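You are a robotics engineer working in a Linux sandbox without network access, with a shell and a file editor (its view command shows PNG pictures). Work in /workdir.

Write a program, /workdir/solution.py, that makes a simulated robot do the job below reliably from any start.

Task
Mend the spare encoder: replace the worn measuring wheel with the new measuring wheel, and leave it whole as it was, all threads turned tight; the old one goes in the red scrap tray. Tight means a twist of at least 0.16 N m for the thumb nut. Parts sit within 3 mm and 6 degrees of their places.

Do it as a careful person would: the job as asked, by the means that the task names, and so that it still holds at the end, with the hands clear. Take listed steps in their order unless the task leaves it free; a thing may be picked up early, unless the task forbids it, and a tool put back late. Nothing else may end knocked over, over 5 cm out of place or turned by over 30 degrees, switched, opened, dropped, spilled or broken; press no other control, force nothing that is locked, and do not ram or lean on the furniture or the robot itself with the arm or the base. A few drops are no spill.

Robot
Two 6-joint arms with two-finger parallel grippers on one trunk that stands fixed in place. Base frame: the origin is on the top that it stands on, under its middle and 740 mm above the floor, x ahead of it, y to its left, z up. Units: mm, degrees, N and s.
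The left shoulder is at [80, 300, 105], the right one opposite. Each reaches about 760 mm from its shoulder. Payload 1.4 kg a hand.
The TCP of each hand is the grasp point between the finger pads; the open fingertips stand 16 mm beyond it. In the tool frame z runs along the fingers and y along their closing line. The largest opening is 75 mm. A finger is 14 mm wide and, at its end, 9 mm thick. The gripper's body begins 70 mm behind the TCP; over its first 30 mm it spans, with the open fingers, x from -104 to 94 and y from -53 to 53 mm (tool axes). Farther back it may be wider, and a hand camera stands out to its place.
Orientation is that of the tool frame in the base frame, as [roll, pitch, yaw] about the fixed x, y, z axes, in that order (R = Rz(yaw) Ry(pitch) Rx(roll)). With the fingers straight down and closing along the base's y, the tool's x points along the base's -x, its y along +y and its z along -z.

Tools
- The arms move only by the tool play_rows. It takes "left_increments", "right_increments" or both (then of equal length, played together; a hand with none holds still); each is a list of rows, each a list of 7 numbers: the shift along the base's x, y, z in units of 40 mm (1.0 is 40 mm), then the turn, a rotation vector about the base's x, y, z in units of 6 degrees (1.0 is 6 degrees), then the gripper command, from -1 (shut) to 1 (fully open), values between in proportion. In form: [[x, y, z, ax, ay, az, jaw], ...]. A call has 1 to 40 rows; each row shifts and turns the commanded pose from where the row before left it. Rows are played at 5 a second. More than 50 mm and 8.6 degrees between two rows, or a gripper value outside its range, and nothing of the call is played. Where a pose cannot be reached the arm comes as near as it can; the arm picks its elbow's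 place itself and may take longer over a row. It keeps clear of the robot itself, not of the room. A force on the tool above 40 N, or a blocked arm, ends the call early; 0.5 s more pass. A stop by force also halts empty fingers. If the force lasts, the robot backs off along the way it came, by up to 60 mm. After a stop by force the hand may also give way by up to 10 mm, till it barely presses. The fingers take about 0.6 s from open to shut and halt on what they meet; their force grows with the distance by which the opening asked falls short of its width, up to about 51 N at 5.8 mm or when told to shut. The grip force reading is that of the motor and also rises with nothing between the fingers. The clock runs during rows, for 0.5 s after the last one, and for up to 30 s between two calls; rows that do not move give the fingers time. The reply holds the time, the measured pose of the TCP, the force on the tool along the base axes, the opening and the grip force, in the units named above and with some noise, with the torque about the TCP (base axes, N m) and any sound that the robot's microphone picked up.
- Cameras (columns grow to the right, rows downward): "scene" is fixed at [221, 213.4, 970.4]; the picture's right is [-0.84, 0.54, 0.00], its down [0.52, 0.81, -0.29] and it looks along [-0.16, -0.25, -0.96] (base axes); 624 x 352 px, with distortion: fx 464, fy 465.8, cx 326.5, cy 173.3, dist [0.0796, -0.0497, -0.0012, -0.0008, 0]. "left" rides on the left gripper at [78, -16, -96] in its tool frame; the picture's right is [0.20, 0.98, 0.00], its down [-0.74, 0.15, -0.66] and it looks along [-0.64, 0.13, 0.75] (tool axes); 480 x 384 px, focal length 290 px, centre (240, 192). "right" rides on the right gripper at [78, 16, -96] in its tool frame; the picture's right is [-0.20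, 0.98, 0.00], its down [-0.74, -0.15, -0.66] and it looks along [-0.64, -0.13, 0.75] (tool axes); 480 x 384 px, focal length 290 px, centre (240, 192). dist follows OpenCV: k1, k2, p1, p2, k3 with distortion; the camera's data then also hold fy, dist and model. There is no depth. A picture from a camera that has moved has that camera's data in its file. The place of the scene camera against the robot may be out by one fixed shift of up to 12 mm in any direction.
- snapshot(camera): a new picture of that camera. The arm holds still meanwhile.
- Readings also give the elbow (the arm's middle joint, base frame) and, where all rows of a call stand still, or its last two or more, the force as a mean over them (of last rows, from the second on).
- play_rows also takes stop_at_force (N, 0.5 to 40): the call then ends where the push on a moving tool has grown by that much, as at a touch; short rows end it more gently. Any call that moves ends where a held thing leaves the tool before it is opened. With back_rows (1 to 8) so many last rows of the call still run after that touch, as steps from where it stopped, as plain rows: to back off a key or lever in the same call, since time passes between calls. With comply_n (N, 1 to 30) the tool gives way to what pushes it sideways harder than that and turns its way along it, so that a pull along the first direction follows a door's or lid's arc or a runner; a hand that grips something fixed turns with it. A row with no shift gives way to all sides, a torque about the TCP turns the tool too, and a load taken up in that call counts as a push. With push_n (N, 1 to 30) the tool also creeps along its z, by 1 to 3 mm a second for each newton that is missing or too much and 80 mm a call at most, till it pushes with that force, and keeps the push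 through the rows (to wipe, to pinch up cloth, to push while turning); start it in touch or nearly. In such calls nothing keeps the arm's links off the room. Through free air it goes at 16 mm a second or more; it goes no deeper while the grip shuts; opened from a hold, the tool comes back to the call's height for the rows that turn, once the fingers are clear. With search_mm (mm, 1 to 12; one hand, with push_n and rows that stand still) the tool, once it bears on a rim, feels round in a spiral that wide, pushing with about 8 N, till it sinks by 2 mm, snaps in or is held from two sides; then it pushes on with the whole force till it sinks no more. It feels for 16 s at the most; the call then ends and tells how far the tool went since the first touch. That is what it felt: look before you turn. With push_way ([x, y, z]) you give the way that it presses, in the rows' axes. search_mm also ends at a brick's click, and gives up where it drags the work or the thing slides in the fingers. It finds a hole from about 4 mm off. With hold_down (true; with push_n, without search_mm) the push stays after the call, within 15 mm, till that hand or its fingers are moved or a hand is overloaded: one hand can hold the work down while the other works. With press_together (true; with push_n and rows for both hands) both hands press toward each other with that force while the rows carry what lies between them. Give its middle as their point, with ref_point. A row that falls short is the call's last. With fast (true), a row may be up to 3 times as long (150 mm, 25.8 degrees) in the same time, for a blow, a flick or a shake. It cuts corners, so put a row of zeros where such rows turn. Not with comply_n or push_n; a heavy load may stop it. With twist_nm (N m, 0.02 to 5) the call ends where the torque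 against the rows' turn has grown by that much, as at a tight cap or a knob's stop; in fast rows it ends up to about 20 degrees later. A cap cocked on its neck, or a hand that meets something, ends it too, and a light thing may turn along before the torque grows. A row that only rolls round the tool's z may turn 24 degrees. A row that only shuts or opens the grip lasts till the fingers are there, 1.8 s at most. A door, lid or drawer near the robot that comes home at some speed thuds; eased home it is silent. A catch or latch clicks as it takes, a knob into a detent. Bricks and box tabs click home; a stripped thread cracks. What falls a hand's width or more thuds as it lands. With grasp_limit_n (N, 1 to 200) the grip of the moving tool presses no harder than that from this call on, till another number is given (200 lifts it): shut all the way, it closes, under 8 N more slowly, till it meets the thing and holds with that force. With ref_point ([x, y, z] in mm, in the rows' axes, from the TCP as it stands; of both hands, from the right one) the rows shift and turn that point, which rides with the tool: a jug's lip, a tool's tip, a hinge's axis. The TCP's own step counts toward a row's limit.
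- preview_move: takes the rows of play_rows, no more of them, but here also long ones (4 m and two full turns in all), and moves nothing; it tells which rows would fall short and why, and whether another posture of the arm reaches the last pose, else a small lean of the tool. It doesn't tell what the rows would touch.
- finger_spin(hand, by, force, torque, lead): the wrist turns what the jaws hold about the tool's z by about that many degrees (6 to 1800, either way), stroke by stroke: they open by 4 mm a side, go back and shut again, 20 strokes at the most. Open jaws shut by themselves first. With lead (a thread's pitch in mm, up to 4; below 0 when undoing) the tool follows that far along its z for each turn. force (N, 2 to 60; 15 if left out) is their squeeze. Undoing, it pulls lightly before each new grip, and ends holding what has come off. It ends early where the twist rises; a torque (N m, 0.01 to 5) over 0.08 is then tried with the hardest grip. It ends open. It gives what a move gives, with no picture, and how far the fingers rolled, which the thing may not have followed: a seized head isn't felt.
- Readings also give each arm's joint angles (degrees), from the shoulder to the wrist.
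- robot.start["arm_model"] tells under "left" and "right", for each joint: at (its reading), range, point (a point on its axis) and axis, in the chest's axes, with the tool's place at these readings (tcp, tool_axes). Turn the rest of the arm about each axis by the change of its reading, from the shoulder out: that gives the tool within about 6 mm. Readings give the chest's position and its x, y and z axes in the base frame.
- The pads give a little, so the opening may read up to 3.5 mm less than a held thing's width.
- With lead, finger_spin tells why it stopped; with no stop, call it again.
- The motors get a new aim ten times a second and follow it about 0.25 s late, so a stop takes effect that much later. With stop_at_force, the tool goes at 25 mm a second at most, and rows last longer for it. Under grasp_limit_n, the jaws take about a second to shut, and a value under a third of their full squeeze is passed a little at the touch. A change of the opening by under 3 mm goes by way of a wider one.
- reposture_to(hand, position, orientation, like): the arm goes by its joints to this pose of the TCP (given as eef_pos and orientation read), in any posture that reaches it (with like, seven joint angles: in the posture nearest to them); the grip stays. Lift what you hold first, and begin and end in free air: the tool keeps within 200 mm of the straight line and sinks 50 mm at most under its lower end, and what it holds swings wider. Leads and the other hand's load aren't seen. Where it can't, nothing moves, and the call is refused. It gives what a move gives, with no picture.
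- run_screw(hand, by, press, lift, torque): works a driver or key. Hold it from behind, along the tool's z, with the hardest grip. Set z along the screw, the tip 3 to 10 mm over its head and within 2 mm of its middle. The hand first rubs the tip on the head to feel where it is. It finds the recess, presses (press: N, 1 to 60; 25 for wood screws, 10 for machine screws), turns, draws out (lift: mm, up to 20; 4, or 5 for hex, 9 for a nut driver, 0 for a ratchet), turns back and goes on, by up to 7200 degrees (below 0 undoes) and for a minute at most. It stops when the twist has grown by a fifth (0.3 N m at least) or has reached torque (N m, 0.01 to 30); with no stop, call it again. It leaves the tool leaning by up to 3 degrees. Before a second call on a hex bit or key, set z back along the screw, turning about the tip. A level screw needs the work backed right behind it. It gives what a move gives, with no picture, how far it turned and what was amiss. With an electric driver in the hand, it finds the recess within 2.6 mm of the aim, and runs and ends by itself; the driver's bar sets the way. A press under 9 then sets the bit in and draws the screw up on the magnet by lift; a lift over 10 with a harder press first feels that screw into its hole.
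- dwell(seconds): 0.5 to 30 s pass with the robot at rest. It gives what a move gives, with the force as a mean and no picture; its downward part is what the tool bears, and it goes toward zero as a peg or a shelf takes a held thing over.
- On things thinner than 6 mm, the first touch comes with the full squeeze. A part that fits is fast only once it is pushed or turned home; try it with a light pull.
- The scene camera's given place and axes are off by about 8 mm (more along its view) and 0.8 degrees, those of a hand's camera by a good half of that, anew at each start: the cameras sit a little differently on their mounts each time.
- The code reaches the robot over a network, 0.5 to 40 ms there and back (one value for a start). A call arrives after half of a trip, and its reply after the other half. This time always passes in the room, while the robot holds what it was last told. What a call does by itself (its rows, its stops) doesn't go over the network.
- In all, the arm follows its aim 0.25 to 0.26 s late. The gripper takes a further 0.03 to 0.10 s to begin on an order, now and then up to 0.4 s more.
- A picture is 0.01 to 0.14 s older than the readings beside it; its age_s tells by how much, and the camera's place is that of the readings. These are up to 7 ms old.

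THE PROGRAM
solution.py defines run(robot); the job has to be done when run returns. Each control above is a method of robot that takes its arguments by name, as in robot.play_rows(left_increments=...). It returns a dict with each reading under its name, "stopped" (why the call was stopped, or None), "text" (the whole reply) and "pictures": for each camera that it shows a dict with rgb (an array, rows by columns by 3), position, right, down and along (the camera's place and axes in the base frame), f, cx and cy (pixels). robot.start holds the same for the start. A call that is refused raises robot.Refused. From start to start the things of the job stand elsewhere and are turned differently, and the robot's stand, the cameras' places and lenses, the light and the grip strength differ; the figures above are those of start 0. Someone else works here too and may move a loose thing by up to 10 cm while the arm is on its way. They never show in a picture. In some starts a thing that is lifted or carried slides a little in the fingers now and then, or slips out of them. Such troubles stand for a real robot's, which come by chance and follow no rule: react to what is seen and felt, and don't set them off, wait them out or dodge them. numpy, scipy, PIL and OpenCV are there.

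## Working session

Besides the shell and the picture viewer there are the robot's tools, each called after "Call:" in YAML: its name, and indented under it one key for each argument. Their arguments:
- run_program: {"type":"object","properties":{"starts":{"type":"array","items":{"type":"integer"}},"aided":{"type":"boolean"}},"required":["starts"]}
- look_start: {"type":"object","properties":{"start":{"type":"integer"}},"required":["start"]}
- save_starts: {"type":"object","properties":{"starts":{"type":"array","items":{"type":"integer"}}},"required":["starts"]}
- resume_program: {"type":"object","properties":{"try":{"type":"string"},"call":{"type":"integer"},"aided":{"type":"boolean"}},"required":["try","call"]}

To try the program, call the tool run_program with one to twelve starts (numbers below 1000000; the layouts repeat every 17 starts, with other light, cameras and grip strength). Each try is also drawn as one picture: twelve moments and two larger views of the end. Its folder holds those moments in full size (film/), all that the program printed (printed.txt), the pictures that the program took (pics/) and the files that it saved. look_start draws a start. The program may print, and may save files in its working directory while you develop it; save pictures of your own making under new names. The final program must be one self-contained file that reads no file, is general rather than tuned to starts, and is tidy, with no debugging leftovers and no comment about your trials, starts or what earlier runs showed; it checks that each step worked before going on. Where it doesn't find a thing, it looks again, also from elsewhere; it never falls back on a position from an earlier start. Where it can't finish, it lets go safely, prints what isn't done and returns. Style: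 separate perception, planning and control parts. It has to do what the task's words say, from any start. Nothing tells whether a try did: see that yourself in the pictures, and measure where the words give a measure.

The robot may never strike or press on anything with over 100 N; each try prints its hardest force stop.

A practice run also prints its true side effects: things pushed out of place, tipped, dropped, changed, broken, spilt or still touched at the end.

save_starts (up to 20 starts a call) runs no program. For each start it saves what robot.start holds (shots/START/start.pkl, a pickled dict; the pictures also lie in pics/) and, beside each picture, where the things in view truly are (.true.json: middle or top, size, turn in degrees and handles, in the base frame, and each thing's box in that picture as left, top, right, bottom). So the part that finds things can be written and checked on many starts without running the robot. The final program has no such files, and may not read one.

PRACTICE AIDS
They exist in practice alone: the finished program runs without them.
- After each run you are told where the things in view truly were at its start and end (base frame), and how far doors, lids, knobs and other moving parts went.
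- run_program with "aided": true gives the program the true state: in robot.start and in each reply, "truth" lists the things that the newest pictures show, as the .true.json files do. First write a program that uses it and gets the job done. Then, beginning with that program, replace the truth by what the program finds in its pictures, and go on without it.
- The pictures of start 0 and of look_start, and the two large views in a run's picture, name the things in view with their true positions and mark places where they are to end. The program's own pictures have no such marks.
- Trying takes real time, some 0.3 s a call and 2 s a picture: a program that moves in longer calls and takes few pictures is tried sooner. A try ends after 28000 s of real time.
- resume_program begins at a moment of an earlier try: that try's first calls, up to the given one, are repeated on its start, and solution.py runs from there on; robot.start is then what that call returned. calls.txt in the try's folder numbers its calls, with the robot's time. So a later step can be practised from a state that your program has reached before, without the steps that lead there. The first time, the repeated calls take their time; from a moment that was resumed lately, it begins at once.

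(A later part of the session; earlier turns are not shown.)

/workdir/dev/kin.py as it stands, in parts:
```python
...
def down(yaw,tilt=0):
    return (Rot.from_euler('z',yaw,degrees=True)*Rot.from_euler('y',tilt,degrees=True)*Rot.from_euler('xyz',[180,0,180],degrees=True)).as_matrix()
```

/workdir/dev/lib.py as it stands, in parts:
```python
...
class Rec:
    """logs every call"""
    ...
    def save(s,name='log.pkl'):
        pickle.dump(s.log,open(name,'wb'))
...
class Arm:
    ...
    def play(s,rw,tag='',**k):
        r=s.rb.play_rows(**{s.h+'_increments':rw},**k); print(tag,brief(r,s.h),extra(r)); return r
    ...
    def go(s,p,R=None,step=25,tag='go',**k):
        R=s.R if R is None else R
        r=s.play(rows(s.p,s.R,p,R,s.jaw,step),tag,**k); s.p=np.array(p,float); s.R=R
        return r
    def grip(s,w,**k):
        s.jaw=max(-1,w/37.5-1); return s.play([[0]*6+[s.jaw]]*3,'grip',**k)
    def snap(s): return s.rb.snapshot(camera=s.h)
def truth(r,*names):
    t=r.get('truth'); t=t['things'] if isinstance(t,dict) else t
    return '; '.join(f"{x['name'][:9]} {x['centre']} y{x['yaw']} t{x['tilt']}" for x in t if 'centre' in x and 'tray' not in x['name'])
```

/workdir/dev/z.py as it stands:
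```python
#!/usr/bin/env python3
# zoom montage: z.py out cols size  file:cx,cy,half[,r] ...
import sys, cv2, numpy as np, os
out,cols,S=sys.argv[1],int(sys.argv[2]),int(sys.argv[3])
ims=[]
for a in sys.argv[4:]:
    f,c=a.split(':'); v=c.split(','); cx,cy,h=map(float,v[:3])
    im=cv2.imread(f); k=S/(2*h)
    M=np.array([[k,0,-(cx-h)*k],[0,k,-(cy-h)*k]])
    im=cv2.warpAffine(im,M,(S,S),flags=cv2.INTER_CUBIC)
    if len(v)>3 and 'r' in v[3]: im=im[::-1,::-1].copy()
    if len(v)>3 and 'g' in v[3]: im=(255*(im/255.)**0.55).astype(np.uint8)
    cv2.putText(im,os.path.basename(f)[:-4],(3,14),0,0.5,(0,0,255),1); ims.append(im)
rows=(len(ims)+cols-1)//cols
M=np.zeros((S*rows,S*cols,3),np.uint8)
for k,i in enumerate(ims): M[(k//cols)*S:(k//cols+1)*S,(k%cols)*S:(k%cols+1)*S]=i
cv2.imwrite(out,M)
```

```bash
cd /workdir; sed -n 4,20p runs/008_start0/printed.txt | cut -c1-125; grep -o "thumb nut [^;]*" runs/008_start0/printed.txt | cut -c24- | tr '\n' ' '; grep "^pull" runs/008_start0/printed.txt | cut -c1-110; cd runs/008_start0/pics;  F=($(ls *left.png)); ../../../dev/z.py /workdir/dev/v.png 3 400 ${F[2]}:235,150,90,g ${F[8]}:235,150,90,g ${F[15]}:235,150,90,g
```

```text
go t7.7 p[130.0, 29.4, 122.2] o[-179.7, 0.6, 75.6] F[1.3, -0.6, 2.2] M[0.06, 0.03, 0.08] w48.1 g0.1 q[79.1, 9.8, 94.5, 75.4, 
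grip t9.1 p[129.8, 29.5, 121.4] o[-179.7, 0.6, 75.5] F[0.6, -1.5, 2.9] M[0.02, 0.1, 0.05] w32.2 g50.4 q[79.1, 9.8, 94.7, 75.2
 t t9.8 p[130.3, 29.6, 121.4] o[-179.7, 0.5, 76.0] F[0.5, 1.7, 1.9] M[0.08, 0.16, -0.33] w32.2 g51.2 q[78.9, 9.8, 94.7, 75.2,
 t t10.5 p[130.5, 29.7, 121.4] o[-179.9, 0.6, 78.0] F[1.3, -2.2, 4.3] M[0.29, 0.54, -0.44] w32.2 g50.7 q[78.7, 9.8, 94.7, 75.
 t t11.2 p[130.4, 29.6, 121.3] o[180.0, 0.8, 80.8] F[1.2, 0.1, 2.0] M[0.2, 0.5, -0.38] w32.2 g50.6 q[78.4, 9.8, 94.7, 74.8, 8
 t t11.9 p[130.4, 29.8, 121.3] o[-179.9, 0.8, 83.8] F[-1.3, 2.6, 0.3] M[0.09, 0.15, -0.36] w32.2 g50.8 q[78.0, 9.9, 94.6, 74.
 t t12.6 p[130.6, 29.9, 121.3] o[180.0, 0.8, 87.1] F[-0.5, 1.0, 2.8] M[0.04, 0.21, -0.4] w32.2 g50.1 q[77.6, 10.0, 94.4, 74.8
 t t13.4 p[130.4, 29.8, 121.3] o[-179.9, 0.7, 90.6] F[0.0, 5.1, 0.9] M[-0.16, 0.33, -0.23] w32.2 g50.4 q[77.1, 10.3, 94.1, 75
 t t14.1 p[130.4, 29.7, 121.3] o[-179.8, 0.9, 93.7] F[-0.9, 2.7, 0.6] M[0.15, 0.2, -0.27] w32.2 g51.2 q[76.7, 10.2, 94.1, 74.
 t t14.8 p[130.4, 29.7, 121.4] o[-179.8, 0.9, 97.2] F[-0.4, 0.5, 1.1] M[0.17, 0.26, -0.22] w32.2 g50.8 q[76.2, 10.3, 94.1, 74
turn t16.9 p[131.2, 29.6, 121.5] o[-179.7, 0.0, -165.6] F[-0.7, -0.8, 2.3] M[0.29, 0.07, -0.17] w32.2 g50.3 q[66.3, 2.2, 103.
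pull t17.6 p[130.8, 30.1, 121.7] o[-179.9, 0.0, -165.6] F[-1.1, 2.1, -2.5] M[0.02, 0.02, -0.1] w32.2 g50.9 q[66.4, 2.2, 103.1
0 new measu [151.0, 184.0, 12.0] y-57.0 t0; clamp was [130.0, 30.0, 95.0] y-90.0 t0; thumb nut [130.0, 30.0, 111.0] y29.0 t0;
back t18.4 p[130.5, 29.3, 121.6] o[-179.7, 0.0, -165.7] F[3.1, -5.4, 7.0] M[0.24, -0.01, -0.13] w32.2 g50.5 q[66.5, 2.2, 103.
grip t20.1 p[130.5, 29.6, 121.7] o[-179.7, 0.1, -165.7] F[0.4, -0.1, 0.1] M[0.01, 0.0, -0.02] w48.2 g0.1 q[66.5, 2.2, 103.1, 
ret t22.0 p[131.9, 28.3, 117.4] o[179.8, 0.3, 75.9] F[1.6, -6.1, 3.2] M[0.08, 0.02, 0.1] w48.2 g0.1 q[79.0, 10.2, 95.2, 74.3,
grip t23.3 p[129.4, 29.3, 115.9] o[-179.7, 0.1, 75.4] F[0.0, -1.9, 1.0] M[0.1, 0.23, 0.01] w32.2 g51.1 q[79.3, 10.2, 95.5, 74
 111.0] y29.0 t0  112.0] y148.0 t0  112.0] y-93.0 t0  113.0] y28.0 t0  113.0] y148.0 t0  113.0] y-92.0 t0  114.0] y28.0 t0  114.0] y148.0 t0  115.0] y-92.0 t0  115.0] y28.0 t0  115.0] y148.0 t0  116.0] y-93.0 t0  116.0] y27.0 t0  117.0] y147.0 t0 pull t17.6 p[130.8, 30.1, 121.7] o[-179.9, 0.0, -165.6] F[-1.1, 2.1, -2.5] M[0.02, 0.02, -0.1] w32.2 g50.9 q[6
pull t26.6 p[130.4, 30.5, 116.5] o[179.3, -0.4, -165.9] F[0.4, 0.9, -5.7] M[-0.18, 0.07, -0.1] w32.2 g50.7 q[6
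pull t35.1 p[130.8, 30.6, 115.9] o[179.4, -0.2, -165.9] F[-0.2, 1.2, -7.1] M[0.11, 0.29, -0.13] w32.4 g51.1 q[
pull t44.3 p[130.8, 30.8, 116.2] o[179.3, 0.0, -165.6] F[0.9, 1.0, -5.9] M[-0.05, 0.22, -0.1] w32.2 g50.8 q[66
pull t52.8 p[130.6, 30.7, 116.4] o[179.3, 0.0, -165.7] F[-0.4, 2.4, -6.7] M[-0.06, 0.29, -0.16] w32.3 g50.2 q[
pull t61.7 p[130.5, 30.2, 116.5] o[179.4, -0.1, -165.6] F[0.0, -0.5, -5.7] M[0.14, 0.3, -0.09] w32.0 g50.8 q[6
pull t70.9 p[131.5, 30.7, 118.1] o[179.7, 0.1, -165.7] F[0.6, 2.3, -5.6] M[-0.06, 0.16, -0.11] w32.1 g51.1 q[6
pull t79.4 p[131.0, 30.7, 116.2] o[179.2, 0.1, -165.4] F[0.3, 2.4, -6.6] M[-0.02, 0.27, -0.08] w32.0 g51.1 q[6
pull t88.4 p[130.9, 30.5, 117.3] o[179.4, 0.0, -165.5] F[-0.7, 1.5, -5.6] M[0.21, 0.21, -0.1] w32.1 g50.9 q[66
pull t97.8 p[130.9, 30.7, 116.6] o[179.6, -0.1, -165.5] F[0.3, -0.7, -5.6] M[-0.07, 0.15, -0.07] w32.1 g50.7 q
pull t106.7 p[130.2, 30.3, 115.7] o[179.4, -0.1, -165.7] F[0.1, 0.6, -5.7] M[-0.04, 0.03, -0.11] w31.8 g50.5 q
pull t115.6 p[130.8, 30.7, 116.4] o[179.4, -0.2, -166.1] F[-1.2, 2.5, -7.0] M[-0.59, -0.19, -0.08] w32.1 g51.0
pull t124.6 p[131.8, 30.5, 117.7] o[179.4, 0.0, -166.0] F[1.7, -2.6, -2.6] M[-0.39, -0.13, -0.05] w32.0 g50.8 
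pull t133.9 p[131.3, 30.8, 116.6] o[179.5, -0.1, -165.5] F[0.4, 0.4, -4.8] M[0.2, 0.27, -0.16] w32.1 g50.6 q[6
```

View /workdir/dev/v.png

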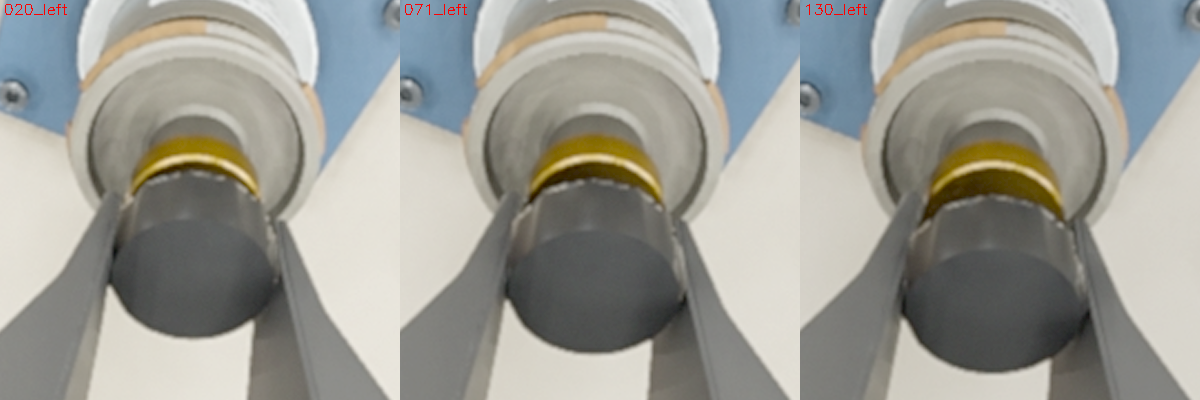

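```bash
cd /workdir; cat > solution.py <<'E'
import sys; sys.path.insert(0,'/workdir/dev')
from lib import *
def run(robot):
    rb=Rec(robot); L=Arm(rb,'left'); print([k for k in robot.start if not k.startswith(('left','right'))])
    L.p=np.array([130,30,117.]); L.R=down(-105); L.jaw=48/37.5-1
    try:
        L.go((130,30,123))
        for i in range(14):
            L.grip(-1)
            z0=rb.last['left_eef_pos'][2]
            L.play([[0,0,0,0,0,2,-1]]*10,'turn'); L.R=down(15)
            L.go(L.p+[0,0,10],tag='pull')
            s=L.snap(); print(i,truth(s))
            if rb.last['left_eef_pos'][2]-z0>4: break
            L.go(L.p-[0,0,9.6],tag='back')
            L.grip(48)
            L.play([[0,0,0,0,0,-3,L.jaw]]*6+[[0,0,0,0,0,-2,L.jaw]],'ret'); L.R=down(-105)
        L.go((130,30,145),step=5); print(truth(L.snap()))
        L.go((130,30,160),step=5); print(truth(L.snap()))
        L.go((165,40,150),step=10); print(truth(L.snap()))
        R=Arm(rb,'right')
        R.go((200,-100,160),down(60,-20)); R.go((140,-30,120),down(78,-45)); R.snap()
    finally: rb.save()
E
```

```text
(no output)
```

Call:
resume_program:
  try: "008_start0"
  call: 111
  aided: true

```text
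start 0: the program ran to its end; ended at 195 s after 49 calls; force stops 0; side effects: wheel nut is still touched; picture: runs/009_start0/film.png
truly, at the start (base frame, mm): new measuring wheel middle [151.0, 184.0, 12.0], turned -57.0 degrees; thumb nut middle [130.0, 30.0, 111.0], turned -90.0 degrees; worn measuring wheel middle [130.0, 30.0, 78.0], turned -90.0 degrees; red scrap tray top [245.0, -165.0, 4.0], turned -91.0 degrees; scrap tray middle [245.0, -165.0, 14.0], turned -91.0 degrees
truly, at the end (base frame, mm): new measuring wheel middle [151.0, 184.0, 12.0], turned -57.0 degrees; clamp washer middle [130.0, 30.0, 95.0], turned -90.0 degrees; thumb nut middle [162.0, 41.0, 147.0], turned 149.0 degrees; worn measuring wheel middle [130.0, 30.0, 78.0], turned -90.0 degrees; red scrap tray top [245.0, -165.0, 4.0], turned -91.0 degrees; scrap tray middle [245.0, -165.0, 14.0], turned -91.0 degrees
, -4.0, 3.1] M[0.12, -0.02, -0.04] w32.2 g50.6 q[66.4, 2.4, 101.9, 75.7, 90.4, 81.0]  
grip t181.9 p[131.7, 29.9, 125.8] o[179.9, 0.4, -165.6] F[0.4, -0.7, -0.1] M[0.03, -0.01, 0.02] w47.8 g0.0 q[66.5, 2.4, 101.9, 75.8, 90.4, 80.9]  
ret t183.8 p[131.8, 28.0, 125.6] o[179.7, 0.1, 75.8] F[0.1, 1.9, -0.7] M[-0.06, 0.0, 0.09] w47.8 g0.0 q[79.2, 10.4, 93.2, 76.3, 90.2, -25.1]  
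grip t185.2 p[129.4, 28.1, 125.3] o[-179.6, 0.2, 75.3] F[0.8, -4.1, 1.6] M[0.06, 0.12, 0.03] w31.9 g51.3 q[79.3, 10.3, 93.2, 76.4, 89.6, -25.4]  
turn t187.7 p[132.2, 29.9, 125.5] o[179.9, 0.7, -165.6] F[1.9, -4.6, 3.5] M[0.03, 0.04, -0.13] w31.9 g51.2 q[66.5, 2.5, 101.9, 75.7, 90.7, 80.9]  
pull t188.4 p[131.4, 31.1, 130.2] o[179.5, 0.6, -165.5] F[0.2, 2.0, -3.8] M[-0.01, -0.09, -0.08] w31.9 g51.3 q[66.6, 2.5, 100.8, 77.1, 90.7, 81.1]  
5 new measu [151.0, 184.0, 12.0] y-57.0 t0; clamp was [130.0, 30.0, 95.0] y-90.0 t0; thumb nut [129.0, 31.0, 123.0] y148.0 t2; worn meas [130.0, 30.0, 78.0] y-90.0 t0
go t189.3 p[131.4, 31.1, 140.8] o[179.5, 0.6, -165.4] F[-1.0, 1.1, -1.8] M[-0.01, -0.07, -0.06] w31.9 g51.1 q[66.6, 2.5, 98.4, 79.5, 90.7, 81.1]  
new measu [151.0, 184.0, 12.0] y-57.0 t0; clamp was [130.0, 30.0, 95.0] y-90.0 t0; thumb nut [129.0, 31.0, 134.0] y148.0 t2; worn meas [130.0, 30.0, 78.0] y-90.0 t0
go t190.5 p[132.4, 31.0, 157.8] o[179.9, 0.7, -165.3] F[-1.1, 1.5, -3.7] M[-0.06, -0.11, -0.04] w31.9 g50.9 q[66.4, 2.5, 94.5, 83.0, 90.7, 81.1]  
new measu [151.0, 184.0, 12.0] y-57.0 t0; clamp was [130.0, 30.0, 95.0] y-90.0 t0; thumb nut [129.0, 30.0, 151.0] y148.0 t2; worn meas [130.0, 30.0, 78.0] y-90.0 t0
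go t191.8 p[165.3, 41.5, 153.1] o[-179.8, 0.8, -164.8] F[-2.3, 0.7, 0.5] M[0.07, -0.04, 0.08] w31.9 g51.2 q[59.6, 3.3, 94.7, 81.6, 90.8, 74.7]  
new measu [151.0, 184.0, 12.0] y-57.0 t0; clamp was [130.0, 30.0, 95.0] y-90.0 t0; thumb nut [162.0, 41.0, 148.0] y149.0 t3; worn meas [130.0, 30.0, 78.0] y-90.0 t0
go t194.5 p[206.0, -119.8, 153.9] o[178.5, 17.4, -125.5] F[-0.2, -0.9, -1.0] M[0.03, 0.05, 0.02] w75.2 g0.0 q[49.8, -14.7, 110.3, 67.2, 87.1, -4.5]  right hand out of reach, approached as far as the arm can: row 11 (row 11: the arm would meet the other arm; short by 19.0 mm and 5.0 degrees)
go t195.3 p[206.9, -116.3, 154.7] o[178.6, 18.3, -125.4] F[2.2, 0.8, 1.2] M[-0.04, 0.04, 0.04] w75.2 g0.0 q[50.2, -14.9, 110.3, 66.4, 87.2, -4.3]  right hand out of reach, approached as far as the arm can: row 1 (row 1: the arm would meet the other arm; short by 15.0 mm and 4.0 degrees)
```

```bash
cd /workdir; head -1 runs/009_start0/printed.txt;  grep -o "thumb nut [^;]*" runs/009_start0/printed.txt | cut -c10- | tr '\n' ' '; echo; grep -E "^(pull|turn)" runs/009_start0/printed.txt | cut -c1-110; cd runs/009_start0/pics;  F=($(ls *left.png)); n=${#F[@]}; ../../../dev/z.py /workdir/dev/v.png 3 480 ${F[n-3]}:235,130,100,g ${F[n-2]}:235,120,100,g ${F[n-1]}:205,110,110,g
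```

```text
['stopped', 'text', 't', 'chest position', 'chest axes', 'truth', 'pictures', 'arm_model']
 [130.0, 30.0, 117.0] y-93.0 t0  [130.0, 30.0, 118.0] y28.0 t0  [130.0, 30.0, 118.0] y148.0 t0  [130.0, 30.0, 118.0] y-92.0 t0  [129.0, 31.0, 122.0] y27.0 t2  [129.0, 31.0, 123.0] y148.0 t2  [129.0, 31.0, 134.0] y148.0 t2  [129.0, 30.0, 151.0] y148.0 t2  [162.0, 41.0, 148.0] y149.0 t3 
turn t143.0 p[129.3, 29.5, 118.2] o[179.0, -0.5, -166.3] F[1.8, -3.5, 0.3] M[-0.33, 0.15, -0.13] w32.0 g50.8 q
pull t143.7 p[129.3, 30.8, 118.6] o[178.7, -0.6, -166.2] F[-2.1, 2.4, -9.9] M[-0.1, 0.09, -0.13] w32.0 g50.3 q
turn t152.0 p[131.2, 29.9, 122.7] o[179.6, 0.1, -165.7] F[3.6, -3.6, 3.1] M[-0.23, 0.18, -0.11] w31.9 g50.4 q[
pull t152.7 p[130.8, 30.8, 123.0] o[179.2, 0.0, -165.3] F[-0.9, 2.8, -8.1] M[-0.11, 0.07, -0.11] w31.9 g51.1 q
turn t161.3 p[130.7, 29.8, 123.4] o[179.6, -0.1, -165.8] F[3.5, -4.9, 2.6] M[-0.11, 0.23, -0.17] w32.3 g51.3 q
pull t162.1 p[130.2, 30.6, 123.6] o[179.3, -0.1, -165.6] F[-0.1, 2.3, -7.3] M[-0.03, 0.27, -0.07] w32.3 g50.8 
turn t170.4 p[130.7, 29.7, 122.4] o[179.4, -0.3, -166.2] F[2.8, -4.1, 1.6] M[-0.41, 0.14, -0.08] w32.1 g50.8 q
pull t171.1 p[130.1, 30.8, 122.8] o[179.1, -0.4, -166.0] F[1.7, -1.3, -5.4] M[-0.4, 0.02, -0.11] w32.1 g50.6 q
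turn t178.9 p[131.6, 29.7, 125.8] o[179.9, 0.3, -165.9] F[1.5, -3.1, 3.4] M[0.07, 0.08, -0.11] w32.2 g50.6 q[6
pull t179.6 p[131.1, 31.4, 129.0] o[179.5, 0.3, -165.5] F[0.7, -0.2, -2.1] M[-0.01, -0.07, -0.07] w32.2 g50.7 
turn t187.7 p[132.2, 29.9, 125.5] o[179.9, 0.7, -165.6] F[1.9, -4.6, 3.5] M[0.03, 0.04, -0.13] w31.9 g51.2 q[6
pull t188.4 p[131.4, 31.1, 130.2] o[179.5, 0.6, -165.5] F[0.2, 2.0, -3.8] M[-0.01, -0.09, -0.08] w31.9 g51.3 q
```

View /workdir/dev/v.png

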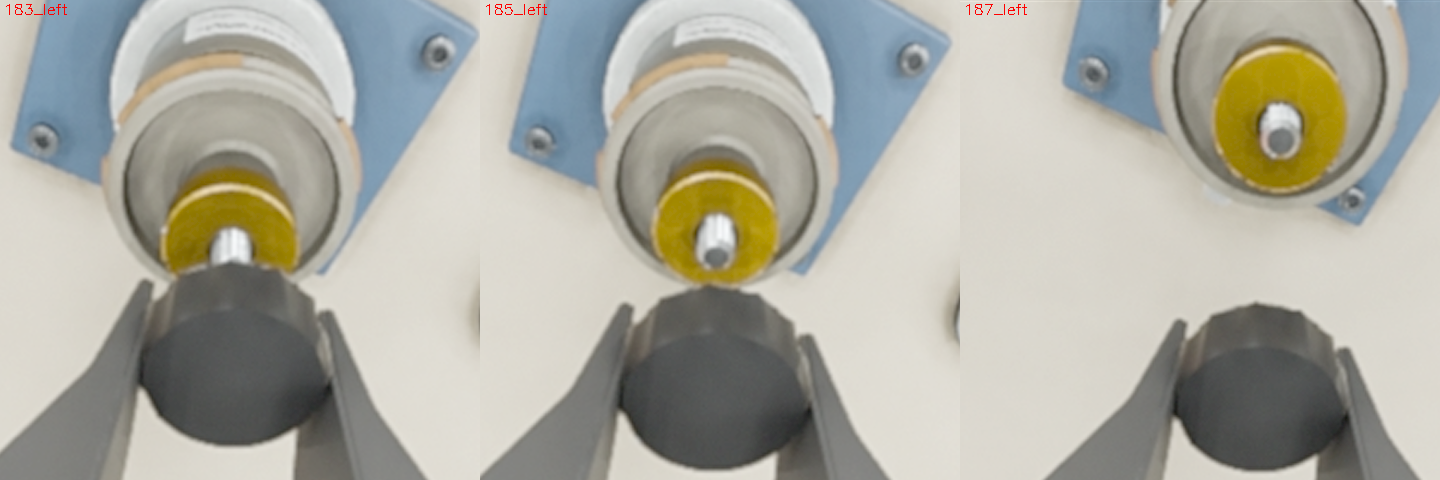

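```bash
cd /workdir; tail -8 runs/009_start0/calls.txt; cat > solution.py <<'E'
import sys; sys.path.insert(0,'/workdir/dev')
from lib import *
def run(robot):
    rb=Rec(robot); L=Arm(rb,'left')
    L.p=np.array([165,40,150.]); L.R=down(15); L.jaw=-1
    def T(): print(truth(L.snap()))
    try:
        L.go((250,110,100),down(-45)); L.go((250,110,35)); T()
        L.go((250,110,14),step=4); T(); L.grip(50); T(); L.go((250,110,60)); T(); L.go((260,100,90)); T()
        L.go((200,80,150)); L.go((130,30,150),down(-30)); T(); L.go((130,30,125),step=10); L.go((130,30,105),step=5); T(); L.grip(-1); T()
        L.go((130,30,145),step=5); T(); L.go((200,80,150)); L.go((270,180,100),down(-30)); L.go((270,180,35)); T()
        L.go((270,180,14),step=4); T(); L.grip(45); T(); L.go((270,180,60)); T(); L.go((290,168,80)); T()
        L.go((200,80,150)); L.go((130,30,150),down(-30)); T(); L.go((160,13,150)); T(); L.go((130,30,140)); L.go((130,30,115),step=10); L.go((130,30,92),step=5); T(); L.grip(-1); T()
        L.go((130,30,155),step=5); T(); L.go((160,13,155)); T(); L.go((260,10,150)); L.go((260,10,45)); T()
        L.go((260,10,23),step=4); T(); L.grip(60); T(); L.go((260,10,150)); 
        for p,y,t in (((130,30,150),-30,0),((130,30,130),0,0),((165,30,130),0,0),((130,30,130),-75,0),((138,0,130),-75,0),((130,45,140),-75,-20),((140,90,110),-75,-45),((140,100,150),-75,-20),((280,250,150),-20,0)):
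            L.go(p,down(y,t)); L.snap()
        R=Arm(rb,'right')
        R.go((200,-100,160),down(60,-20))
        for p,y,t in (((138,-30,110),78,-45),((138,20,130),78,-20),((138,22,125),60,0),((138,22,125),0,0),((170,22,125),0,0),((200,-100,160),60,-20)):
            R.go(p,down(y,t)); R.snap()
    finally: rb.save()
E
```

```text
153 189.3 s snapshot
154 190.5 s play_rows
155 190.5 s snapshot
156 191.8 s play_rows
157 191.8 s snapshot
158 194.5 s play_rows
159 195.3 s play_rows
160 195.3 s snapshot
```

Call:
resume_program:
  try: "009_start0"
  call: 157
  aided: true

```text
start 0: the program ran to its end; ended at 268 s after 87 calls; force stops 0; side effects: none; picture: runs/010_start0/film.png
truly, at the start (base frame, mm): new measuring wheel middle [151.0, 184.0, 12.0], turned -57.0 degrees; thumb nut middle [130.0, 30.0, 111.0], turned -90.0 degrees; worn measuring wheel middle [130.0, 30.0, 78.0], turned -90.0 degrees; red scrap tray top [245.0, -165.0, 4.0], turned -91.0 degrees; scrap tray middle [245.0, -165.0, 14.0], turned -91.0 degrees
truly, at the end (base frame, mm): new measuring wheel middle [151.0, 184.0, 12.0], turned -57.0 degrees; clamp washer middle [130.0, 31.0, 95.0], turned -87.0 degrees; thumb nut middle [130.0, 30.0, 118.0], turned -53.0 degrees; worn measuring wheel middle [130.0, 30.0, 78.0], turned -90.0 degrees; red scrap tray top [245.0, -165.0, 4.0], turned -91.0 degrees; scrap tray middle [245.0, -165.0, 14.0], turned -91.0 degrees
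, 12.0] y-57.0 t0
go t238.3 p[277.5, 2.6, 149.9] o[179.8, 4.0, 111.7] F[-3.2, 5.6, -4.1] M[-0.02, -0.09, 0.02] w60.2 g0.1 q[55.1, 29.2, 61.4, 85.5, 89.3, -13.2]  
go t240.0 p[148.5, 20.3, 147.0] o[-179.6, 3.4, 111.5] F[2.1, -4.8, 3.7] M[0.02, 0.06, -0.07] w60.2 g0.0 q[71.8, 11.3, 86.6, 78.6, 89.7, 3.3]  
go t241.6 p[145.0, 20.2, 128.2] o[-179.7, 3.2, 141.0] F[1.8, -8.2, 2.1] M[0.09, 0.07, -0.08] w60.2 g0.2 q[69.5, 9.8, 92.7, 74.5, 91.3, 30.4]  
go t242.5 p[179.2, 21.6, 130.9] o[-179.4, 4.2, 141.9] F[-3.5, 4.4, -2.6] M[-0.04, -0.04, 0.09] w60.2 g0.0 q[63.9, 11.6, 89.8, 74.6, 91.3, 25.8]  
go t245.6 p[156.4, -5.8, 131.5] o[176.3, 8.3, 67.2] F[2.5, -8.3, 2.9] M[-0.05, -0.11, 0.16] w59.7 g0.0 q[76.1, 10.0, 91.5, 69.6, 88.0, -36.2]  
go t246.6 p[155.9, -8.1, 130.7] o[179.6, 4.3, 67.3] F[-1.4, 6.3, -3.5] M[-0.05, -0.05, 0.07] w59.9 g0.0 q[76.2, 15.4, 85.1, 75.8, 87.8, -36.4]  
go t248.0 p[148.1, 4.7, 151.1] o[163.9, 25.5, 62.5] F[2.1, -4.9, 2.4] M[-0.11, 0.06, 0.06] w59.9 g0.0 q[76.3, -11.5, 111.9, 50.0, 86.3, -36.6]  
go t249.6 p[148.6, 44.3, 159.3] o[135.7, 46.5, 42.9] F[-5.2, -3.5, 9.7] M[0.01, 0.37, 0.14] w59.9 g0.0 q[69.2, -47.0, 145.0, 22.3, 77.4, -40.8]  
go t251.1 p[155.2, 91.9, 148.2] o[167.4, 19.6, 64.1] F[0.5, 2.4, -3.7] M[-0.14, 0.03, -0.02] w59.9 g0.0 q[69.3, -23.4, 118.8, 62.0, 85.0, -43.4]  
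go t253.6 p[294.6, 238.5, 149.6] o[-179.7, 4.4, 120.9] F[-0.9, 0.9, -1.8] M[-0.08, -0.04, -0.09] w59.9 g0.0 q[19.2, -1.9, 100.3, 78.5, 86.9, -39.8]  
go t256.4 p[198.2, -103.8, 156.6] o[179.4, 19.2, -120.7] F[0.1, -0.1, -0.8] M[-0.05, 0.1, -0.07] w75.2 g0.0 q[54.2, -14.6, 109.8, 65.7, 87.7, -4.9]  
go t258.1 p[138.2, -30.7, 110.8] o[179.6, 44.9, -102.5] F[2.4, 2.7, 2.7] M[-0.05, 0.09, 0.01] w75.2 g0.1 q[71.9, -29.1, 138.2, 26.2, 85.7, -4.0]  
go t259.6 p[138.7, 16.7, 130.2] o[179.9, 20.5, -102.1] F[-0.4, -4.6, -3.4] M[0.09, -0.02, 0.1] w75.2 g0.0 q[75.9, 2.4, 100.9, 56.2, 89.2, -1.9]  
go t261.3 p[137.4, 19.7, 126.1] o[-179.9, 0.5, -119.6] F[-3.5, -8.9, -4.0] M[0.08, -0.03, 0.08] w75.2 g0.1 q[74.6, 21.8, 78.2, 79.6, 90.2, 14.3]  
go t264.0 p[137.1, 22.8, 122.7] o[-179.5, 0.0, -179.5] F[1.6, 6.1, 2.4] M[-0.06, 0.05, 0.06] w75.2 g0.2 q[69.6, 16.5, 86.2, 77.8, 90.2, 69.1]  
go t264.9 p[167.6, 20.5, 125.6] o[179.7, 0.4, 179.8] F[-3.1, -5.3, -2.4] M[0.05, -0.01, -0.04] w75.2 g0.0 q[64.8, 17.8, 83.8, 78.0, 90.2, 65.0]  
go t267.7 p[200.0, -99.2, 160.7] o[180.0, 19.8, -120.3] F[0.8, 4.1, 4.2] M[-0.04, 0.04, -0.07] w75.2 g0.1 q[54.7, -14.1, 108.6, 65.7, 88.3, -4.7]
```

```bash
cd /workdir; head -24 runs/010_start0/printed.txt | cut -c1-250; sed -n 150,162p runs/010_start0/calls.txt
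```

```text
go t193.1 p[265.9, 100.1, 97.7] o[-179.5, 3.0, 96.8] F[0.3, 0.0, -0.6] M[0.01, 0.02, 0.06] w0.1 g40.2 q[48.0, 9.2, 100.4, 68.3, 87.9, -35.2]  
go t194.2 p[267.9, 97.5, 38.7] o[179.8, 4.1, 96.9] F[1.6, -3.3, 3.3] M[0.07, 0.05, 0.12] w0.1 g39.3 q[48.0, 11.5, 111.3, 53.7, 87.8, -35.1]  
new measu [151.0, 184.0, 12.0] y-57.0 t0
go t195.9 p[267.8, 99.4, 18.4] o[179.8, 4.0, 96.8] F[-1.2, -0.8, 2.1] M[0.1, 0.0, 0.09] w0.1 g39.3 q[47.8, 12.8, 114.6, 49.2, 87.8, -35.3]  
new measu [151.0, 184.0, 12.0] y-57.0 t0
grip t197.4 p[267.9, 99.4, 17.6] o[179.9, 4.2, 97.0] F[0.2, -0.1, 2.7] M[0.03, 0.09, 0.05] w49.7 g0.1 q[47.7, 12.8, 114.7, 48.9, 87.7, -35.3]  
new measu [151.0, 184.0, 12.0] y-57.0 t0
go t198.4 p[265.6, 102.6, 55.0] o[-179.4, 3.2, 96.9] F[-1.1, 1.5, -2.1] M[-0.03, -0.08, 0.04] w49.7 g0.1 q[47.6, 10.4, 108.8, 58.5, 87.7, -35.4]  
new measu [151.0, 184.0, 12.0] y-57.0 t0
go t199.3 p[275.7, 93.0, 91.2] o[180.0, 4.1, 97.0] F[-4.3, 4.0, -3.2] M[-0.05, -0.05, 0.07] w49.7 g0.1 q[47.4, 10.8, 99.8, 66.0, 87.7, -35.5]  
new measu [151.0, 184.0, 12.0] y-57.0 t0
go t200.7 p[216.7, 72.5, 143.1] o[-179.0, 3.2, 96.3] F[0.2, 0.3, -2.8] M[-0.13, -0.03, -0.09] w49.7 g0.0 q[58.0, 7.3, 92.2, 78.0, 87.7, -25.7]  
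go t202.0 p[146.4, 23.6, 149.0] o[-179.3, 3.9, 111.4] F[0.8, 3.4, -2.4] M[-0.01, 0.04, -0.09] w49.7 g0.0 q[71.9, 10.0, 87.7, 78.3, 89.5, 3.3]  
new measu [151.0, 184.0, 12.0] y-57.0 t0; clamp was [130.0, 30.0, 95.0] y-90.0 t0; thumb nut [130.0, 30.0, 118.0] y12.0 t0; worn meas [130.0, 30.0, 78.0] y-90.0 t0
go t203.1 p[145.9, 23.3, 147.4] o[-179.1, 5.8, 111.4] F[1.7, -3.5, 16.4] M[0.09, 0.35, -0.04] w49.6 g0.0 q[72.0, 8.3, 89.9, 76.0, 89.5, 3.3]  
go t204.4 p[145.1, 24.9, 145.2] o[-178.9, 7.9, 111.5] F[0.7, 0.3, 24.9] M[0.04, 0.58, -0.05] w49.3 g0.0 q[71.9, 5.8, 93.0, 73.2, 89.3, 3.4]  
new measu [151.0, 184.0, 12.0] y-57.0 t0; clamp was [130.0, 30.0, 95.0] y-90.0 t0; thumb nut [130.0, 30.0, 118.0] y12.0 t0; worn meas [130.0, 30.0, 78.0] y-90.0 t0
grip t206.0 p[141.9, 13.5, 146.2] o[-176.7, 10.2, 112.0] F[0.1, 0.2, 22.8] M[0.19, 0.13, -0.03] w0.0 g39.0 q[72.1, 5.7, 93.0, 70.9, 87.5, 4.0]  
new measu [151.0, 184.0, 12.0] y-57.0 t0; clamp was [130.0, 30.0, 95.0] y-90.0 t0; thumb nut [131.0, 29.0, 120.0] y38.0 t7; worn meas [130.0, 30.0, 78.0] y-90.0 t0
go t208.1 p[144.0, 16.8, 148.8] o[-178.2, 5.8, 111.8] F[-1.1, 4.6, -0.7] M[-0.09, 0.06, -0.03] w0.0 g39.6 q[72.1, 9.4, 88.2, 76.4, 88.6, 3.9]  
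new measu [151.0, 184.0, 12.0] y-57.0 t0; clamp was [130.0, 30.0, 95.0] y-90.0 t0; thumb nut [130.0, 30.0, 119.0] y49.0 t2; worn meas [130.0, 30.0, 78.0] y-90.0 t0
go t209.4 p[215.9, 66.1, 148.0] o[-179.2, 4.2, 112.0] F[2.0, -4.4, 3.0] M[-0.06, 0.06, 0.08] w0.0 g39.3 q[57.1, 7.9, 90.3, 77.8, 88.4, -10.9]  
go t211.2 p[287.2, 171.6, 99.8] o[-179.8, 3.2, 111.9] F[4.8, -5.5, 1.7] M[0.08, -0.02, 0.1] w0.0 g39.4 q[33.7, 3.2, 106.5, 67.7, 88.1, -34.3]  
go t212.3 p[288.5, 171.2, 39.6] o[179.5, 4.0, 111.9] F[0.3, -0.7, 3.0] M[0.1, 0.03, 0.06] w0.0 g38.9 q[33.6, 5.5, 118.0, 52.9, 88.1, -34.3]  
150 186.9 s play_rows
151 186.9 s snapshot
152 187.8 s play_rows
153 187.8 s snapshot
154 189.0 s play_rows
155 189.0 s snapshot
156 190.3 s play_rows
157 190.3 s snapshot
158 193.1 s play_rows
159 194.2 s play_rows
160 194.2 s snapshot
161 195.9 s play_rows
162 195.9 s snapshot
```

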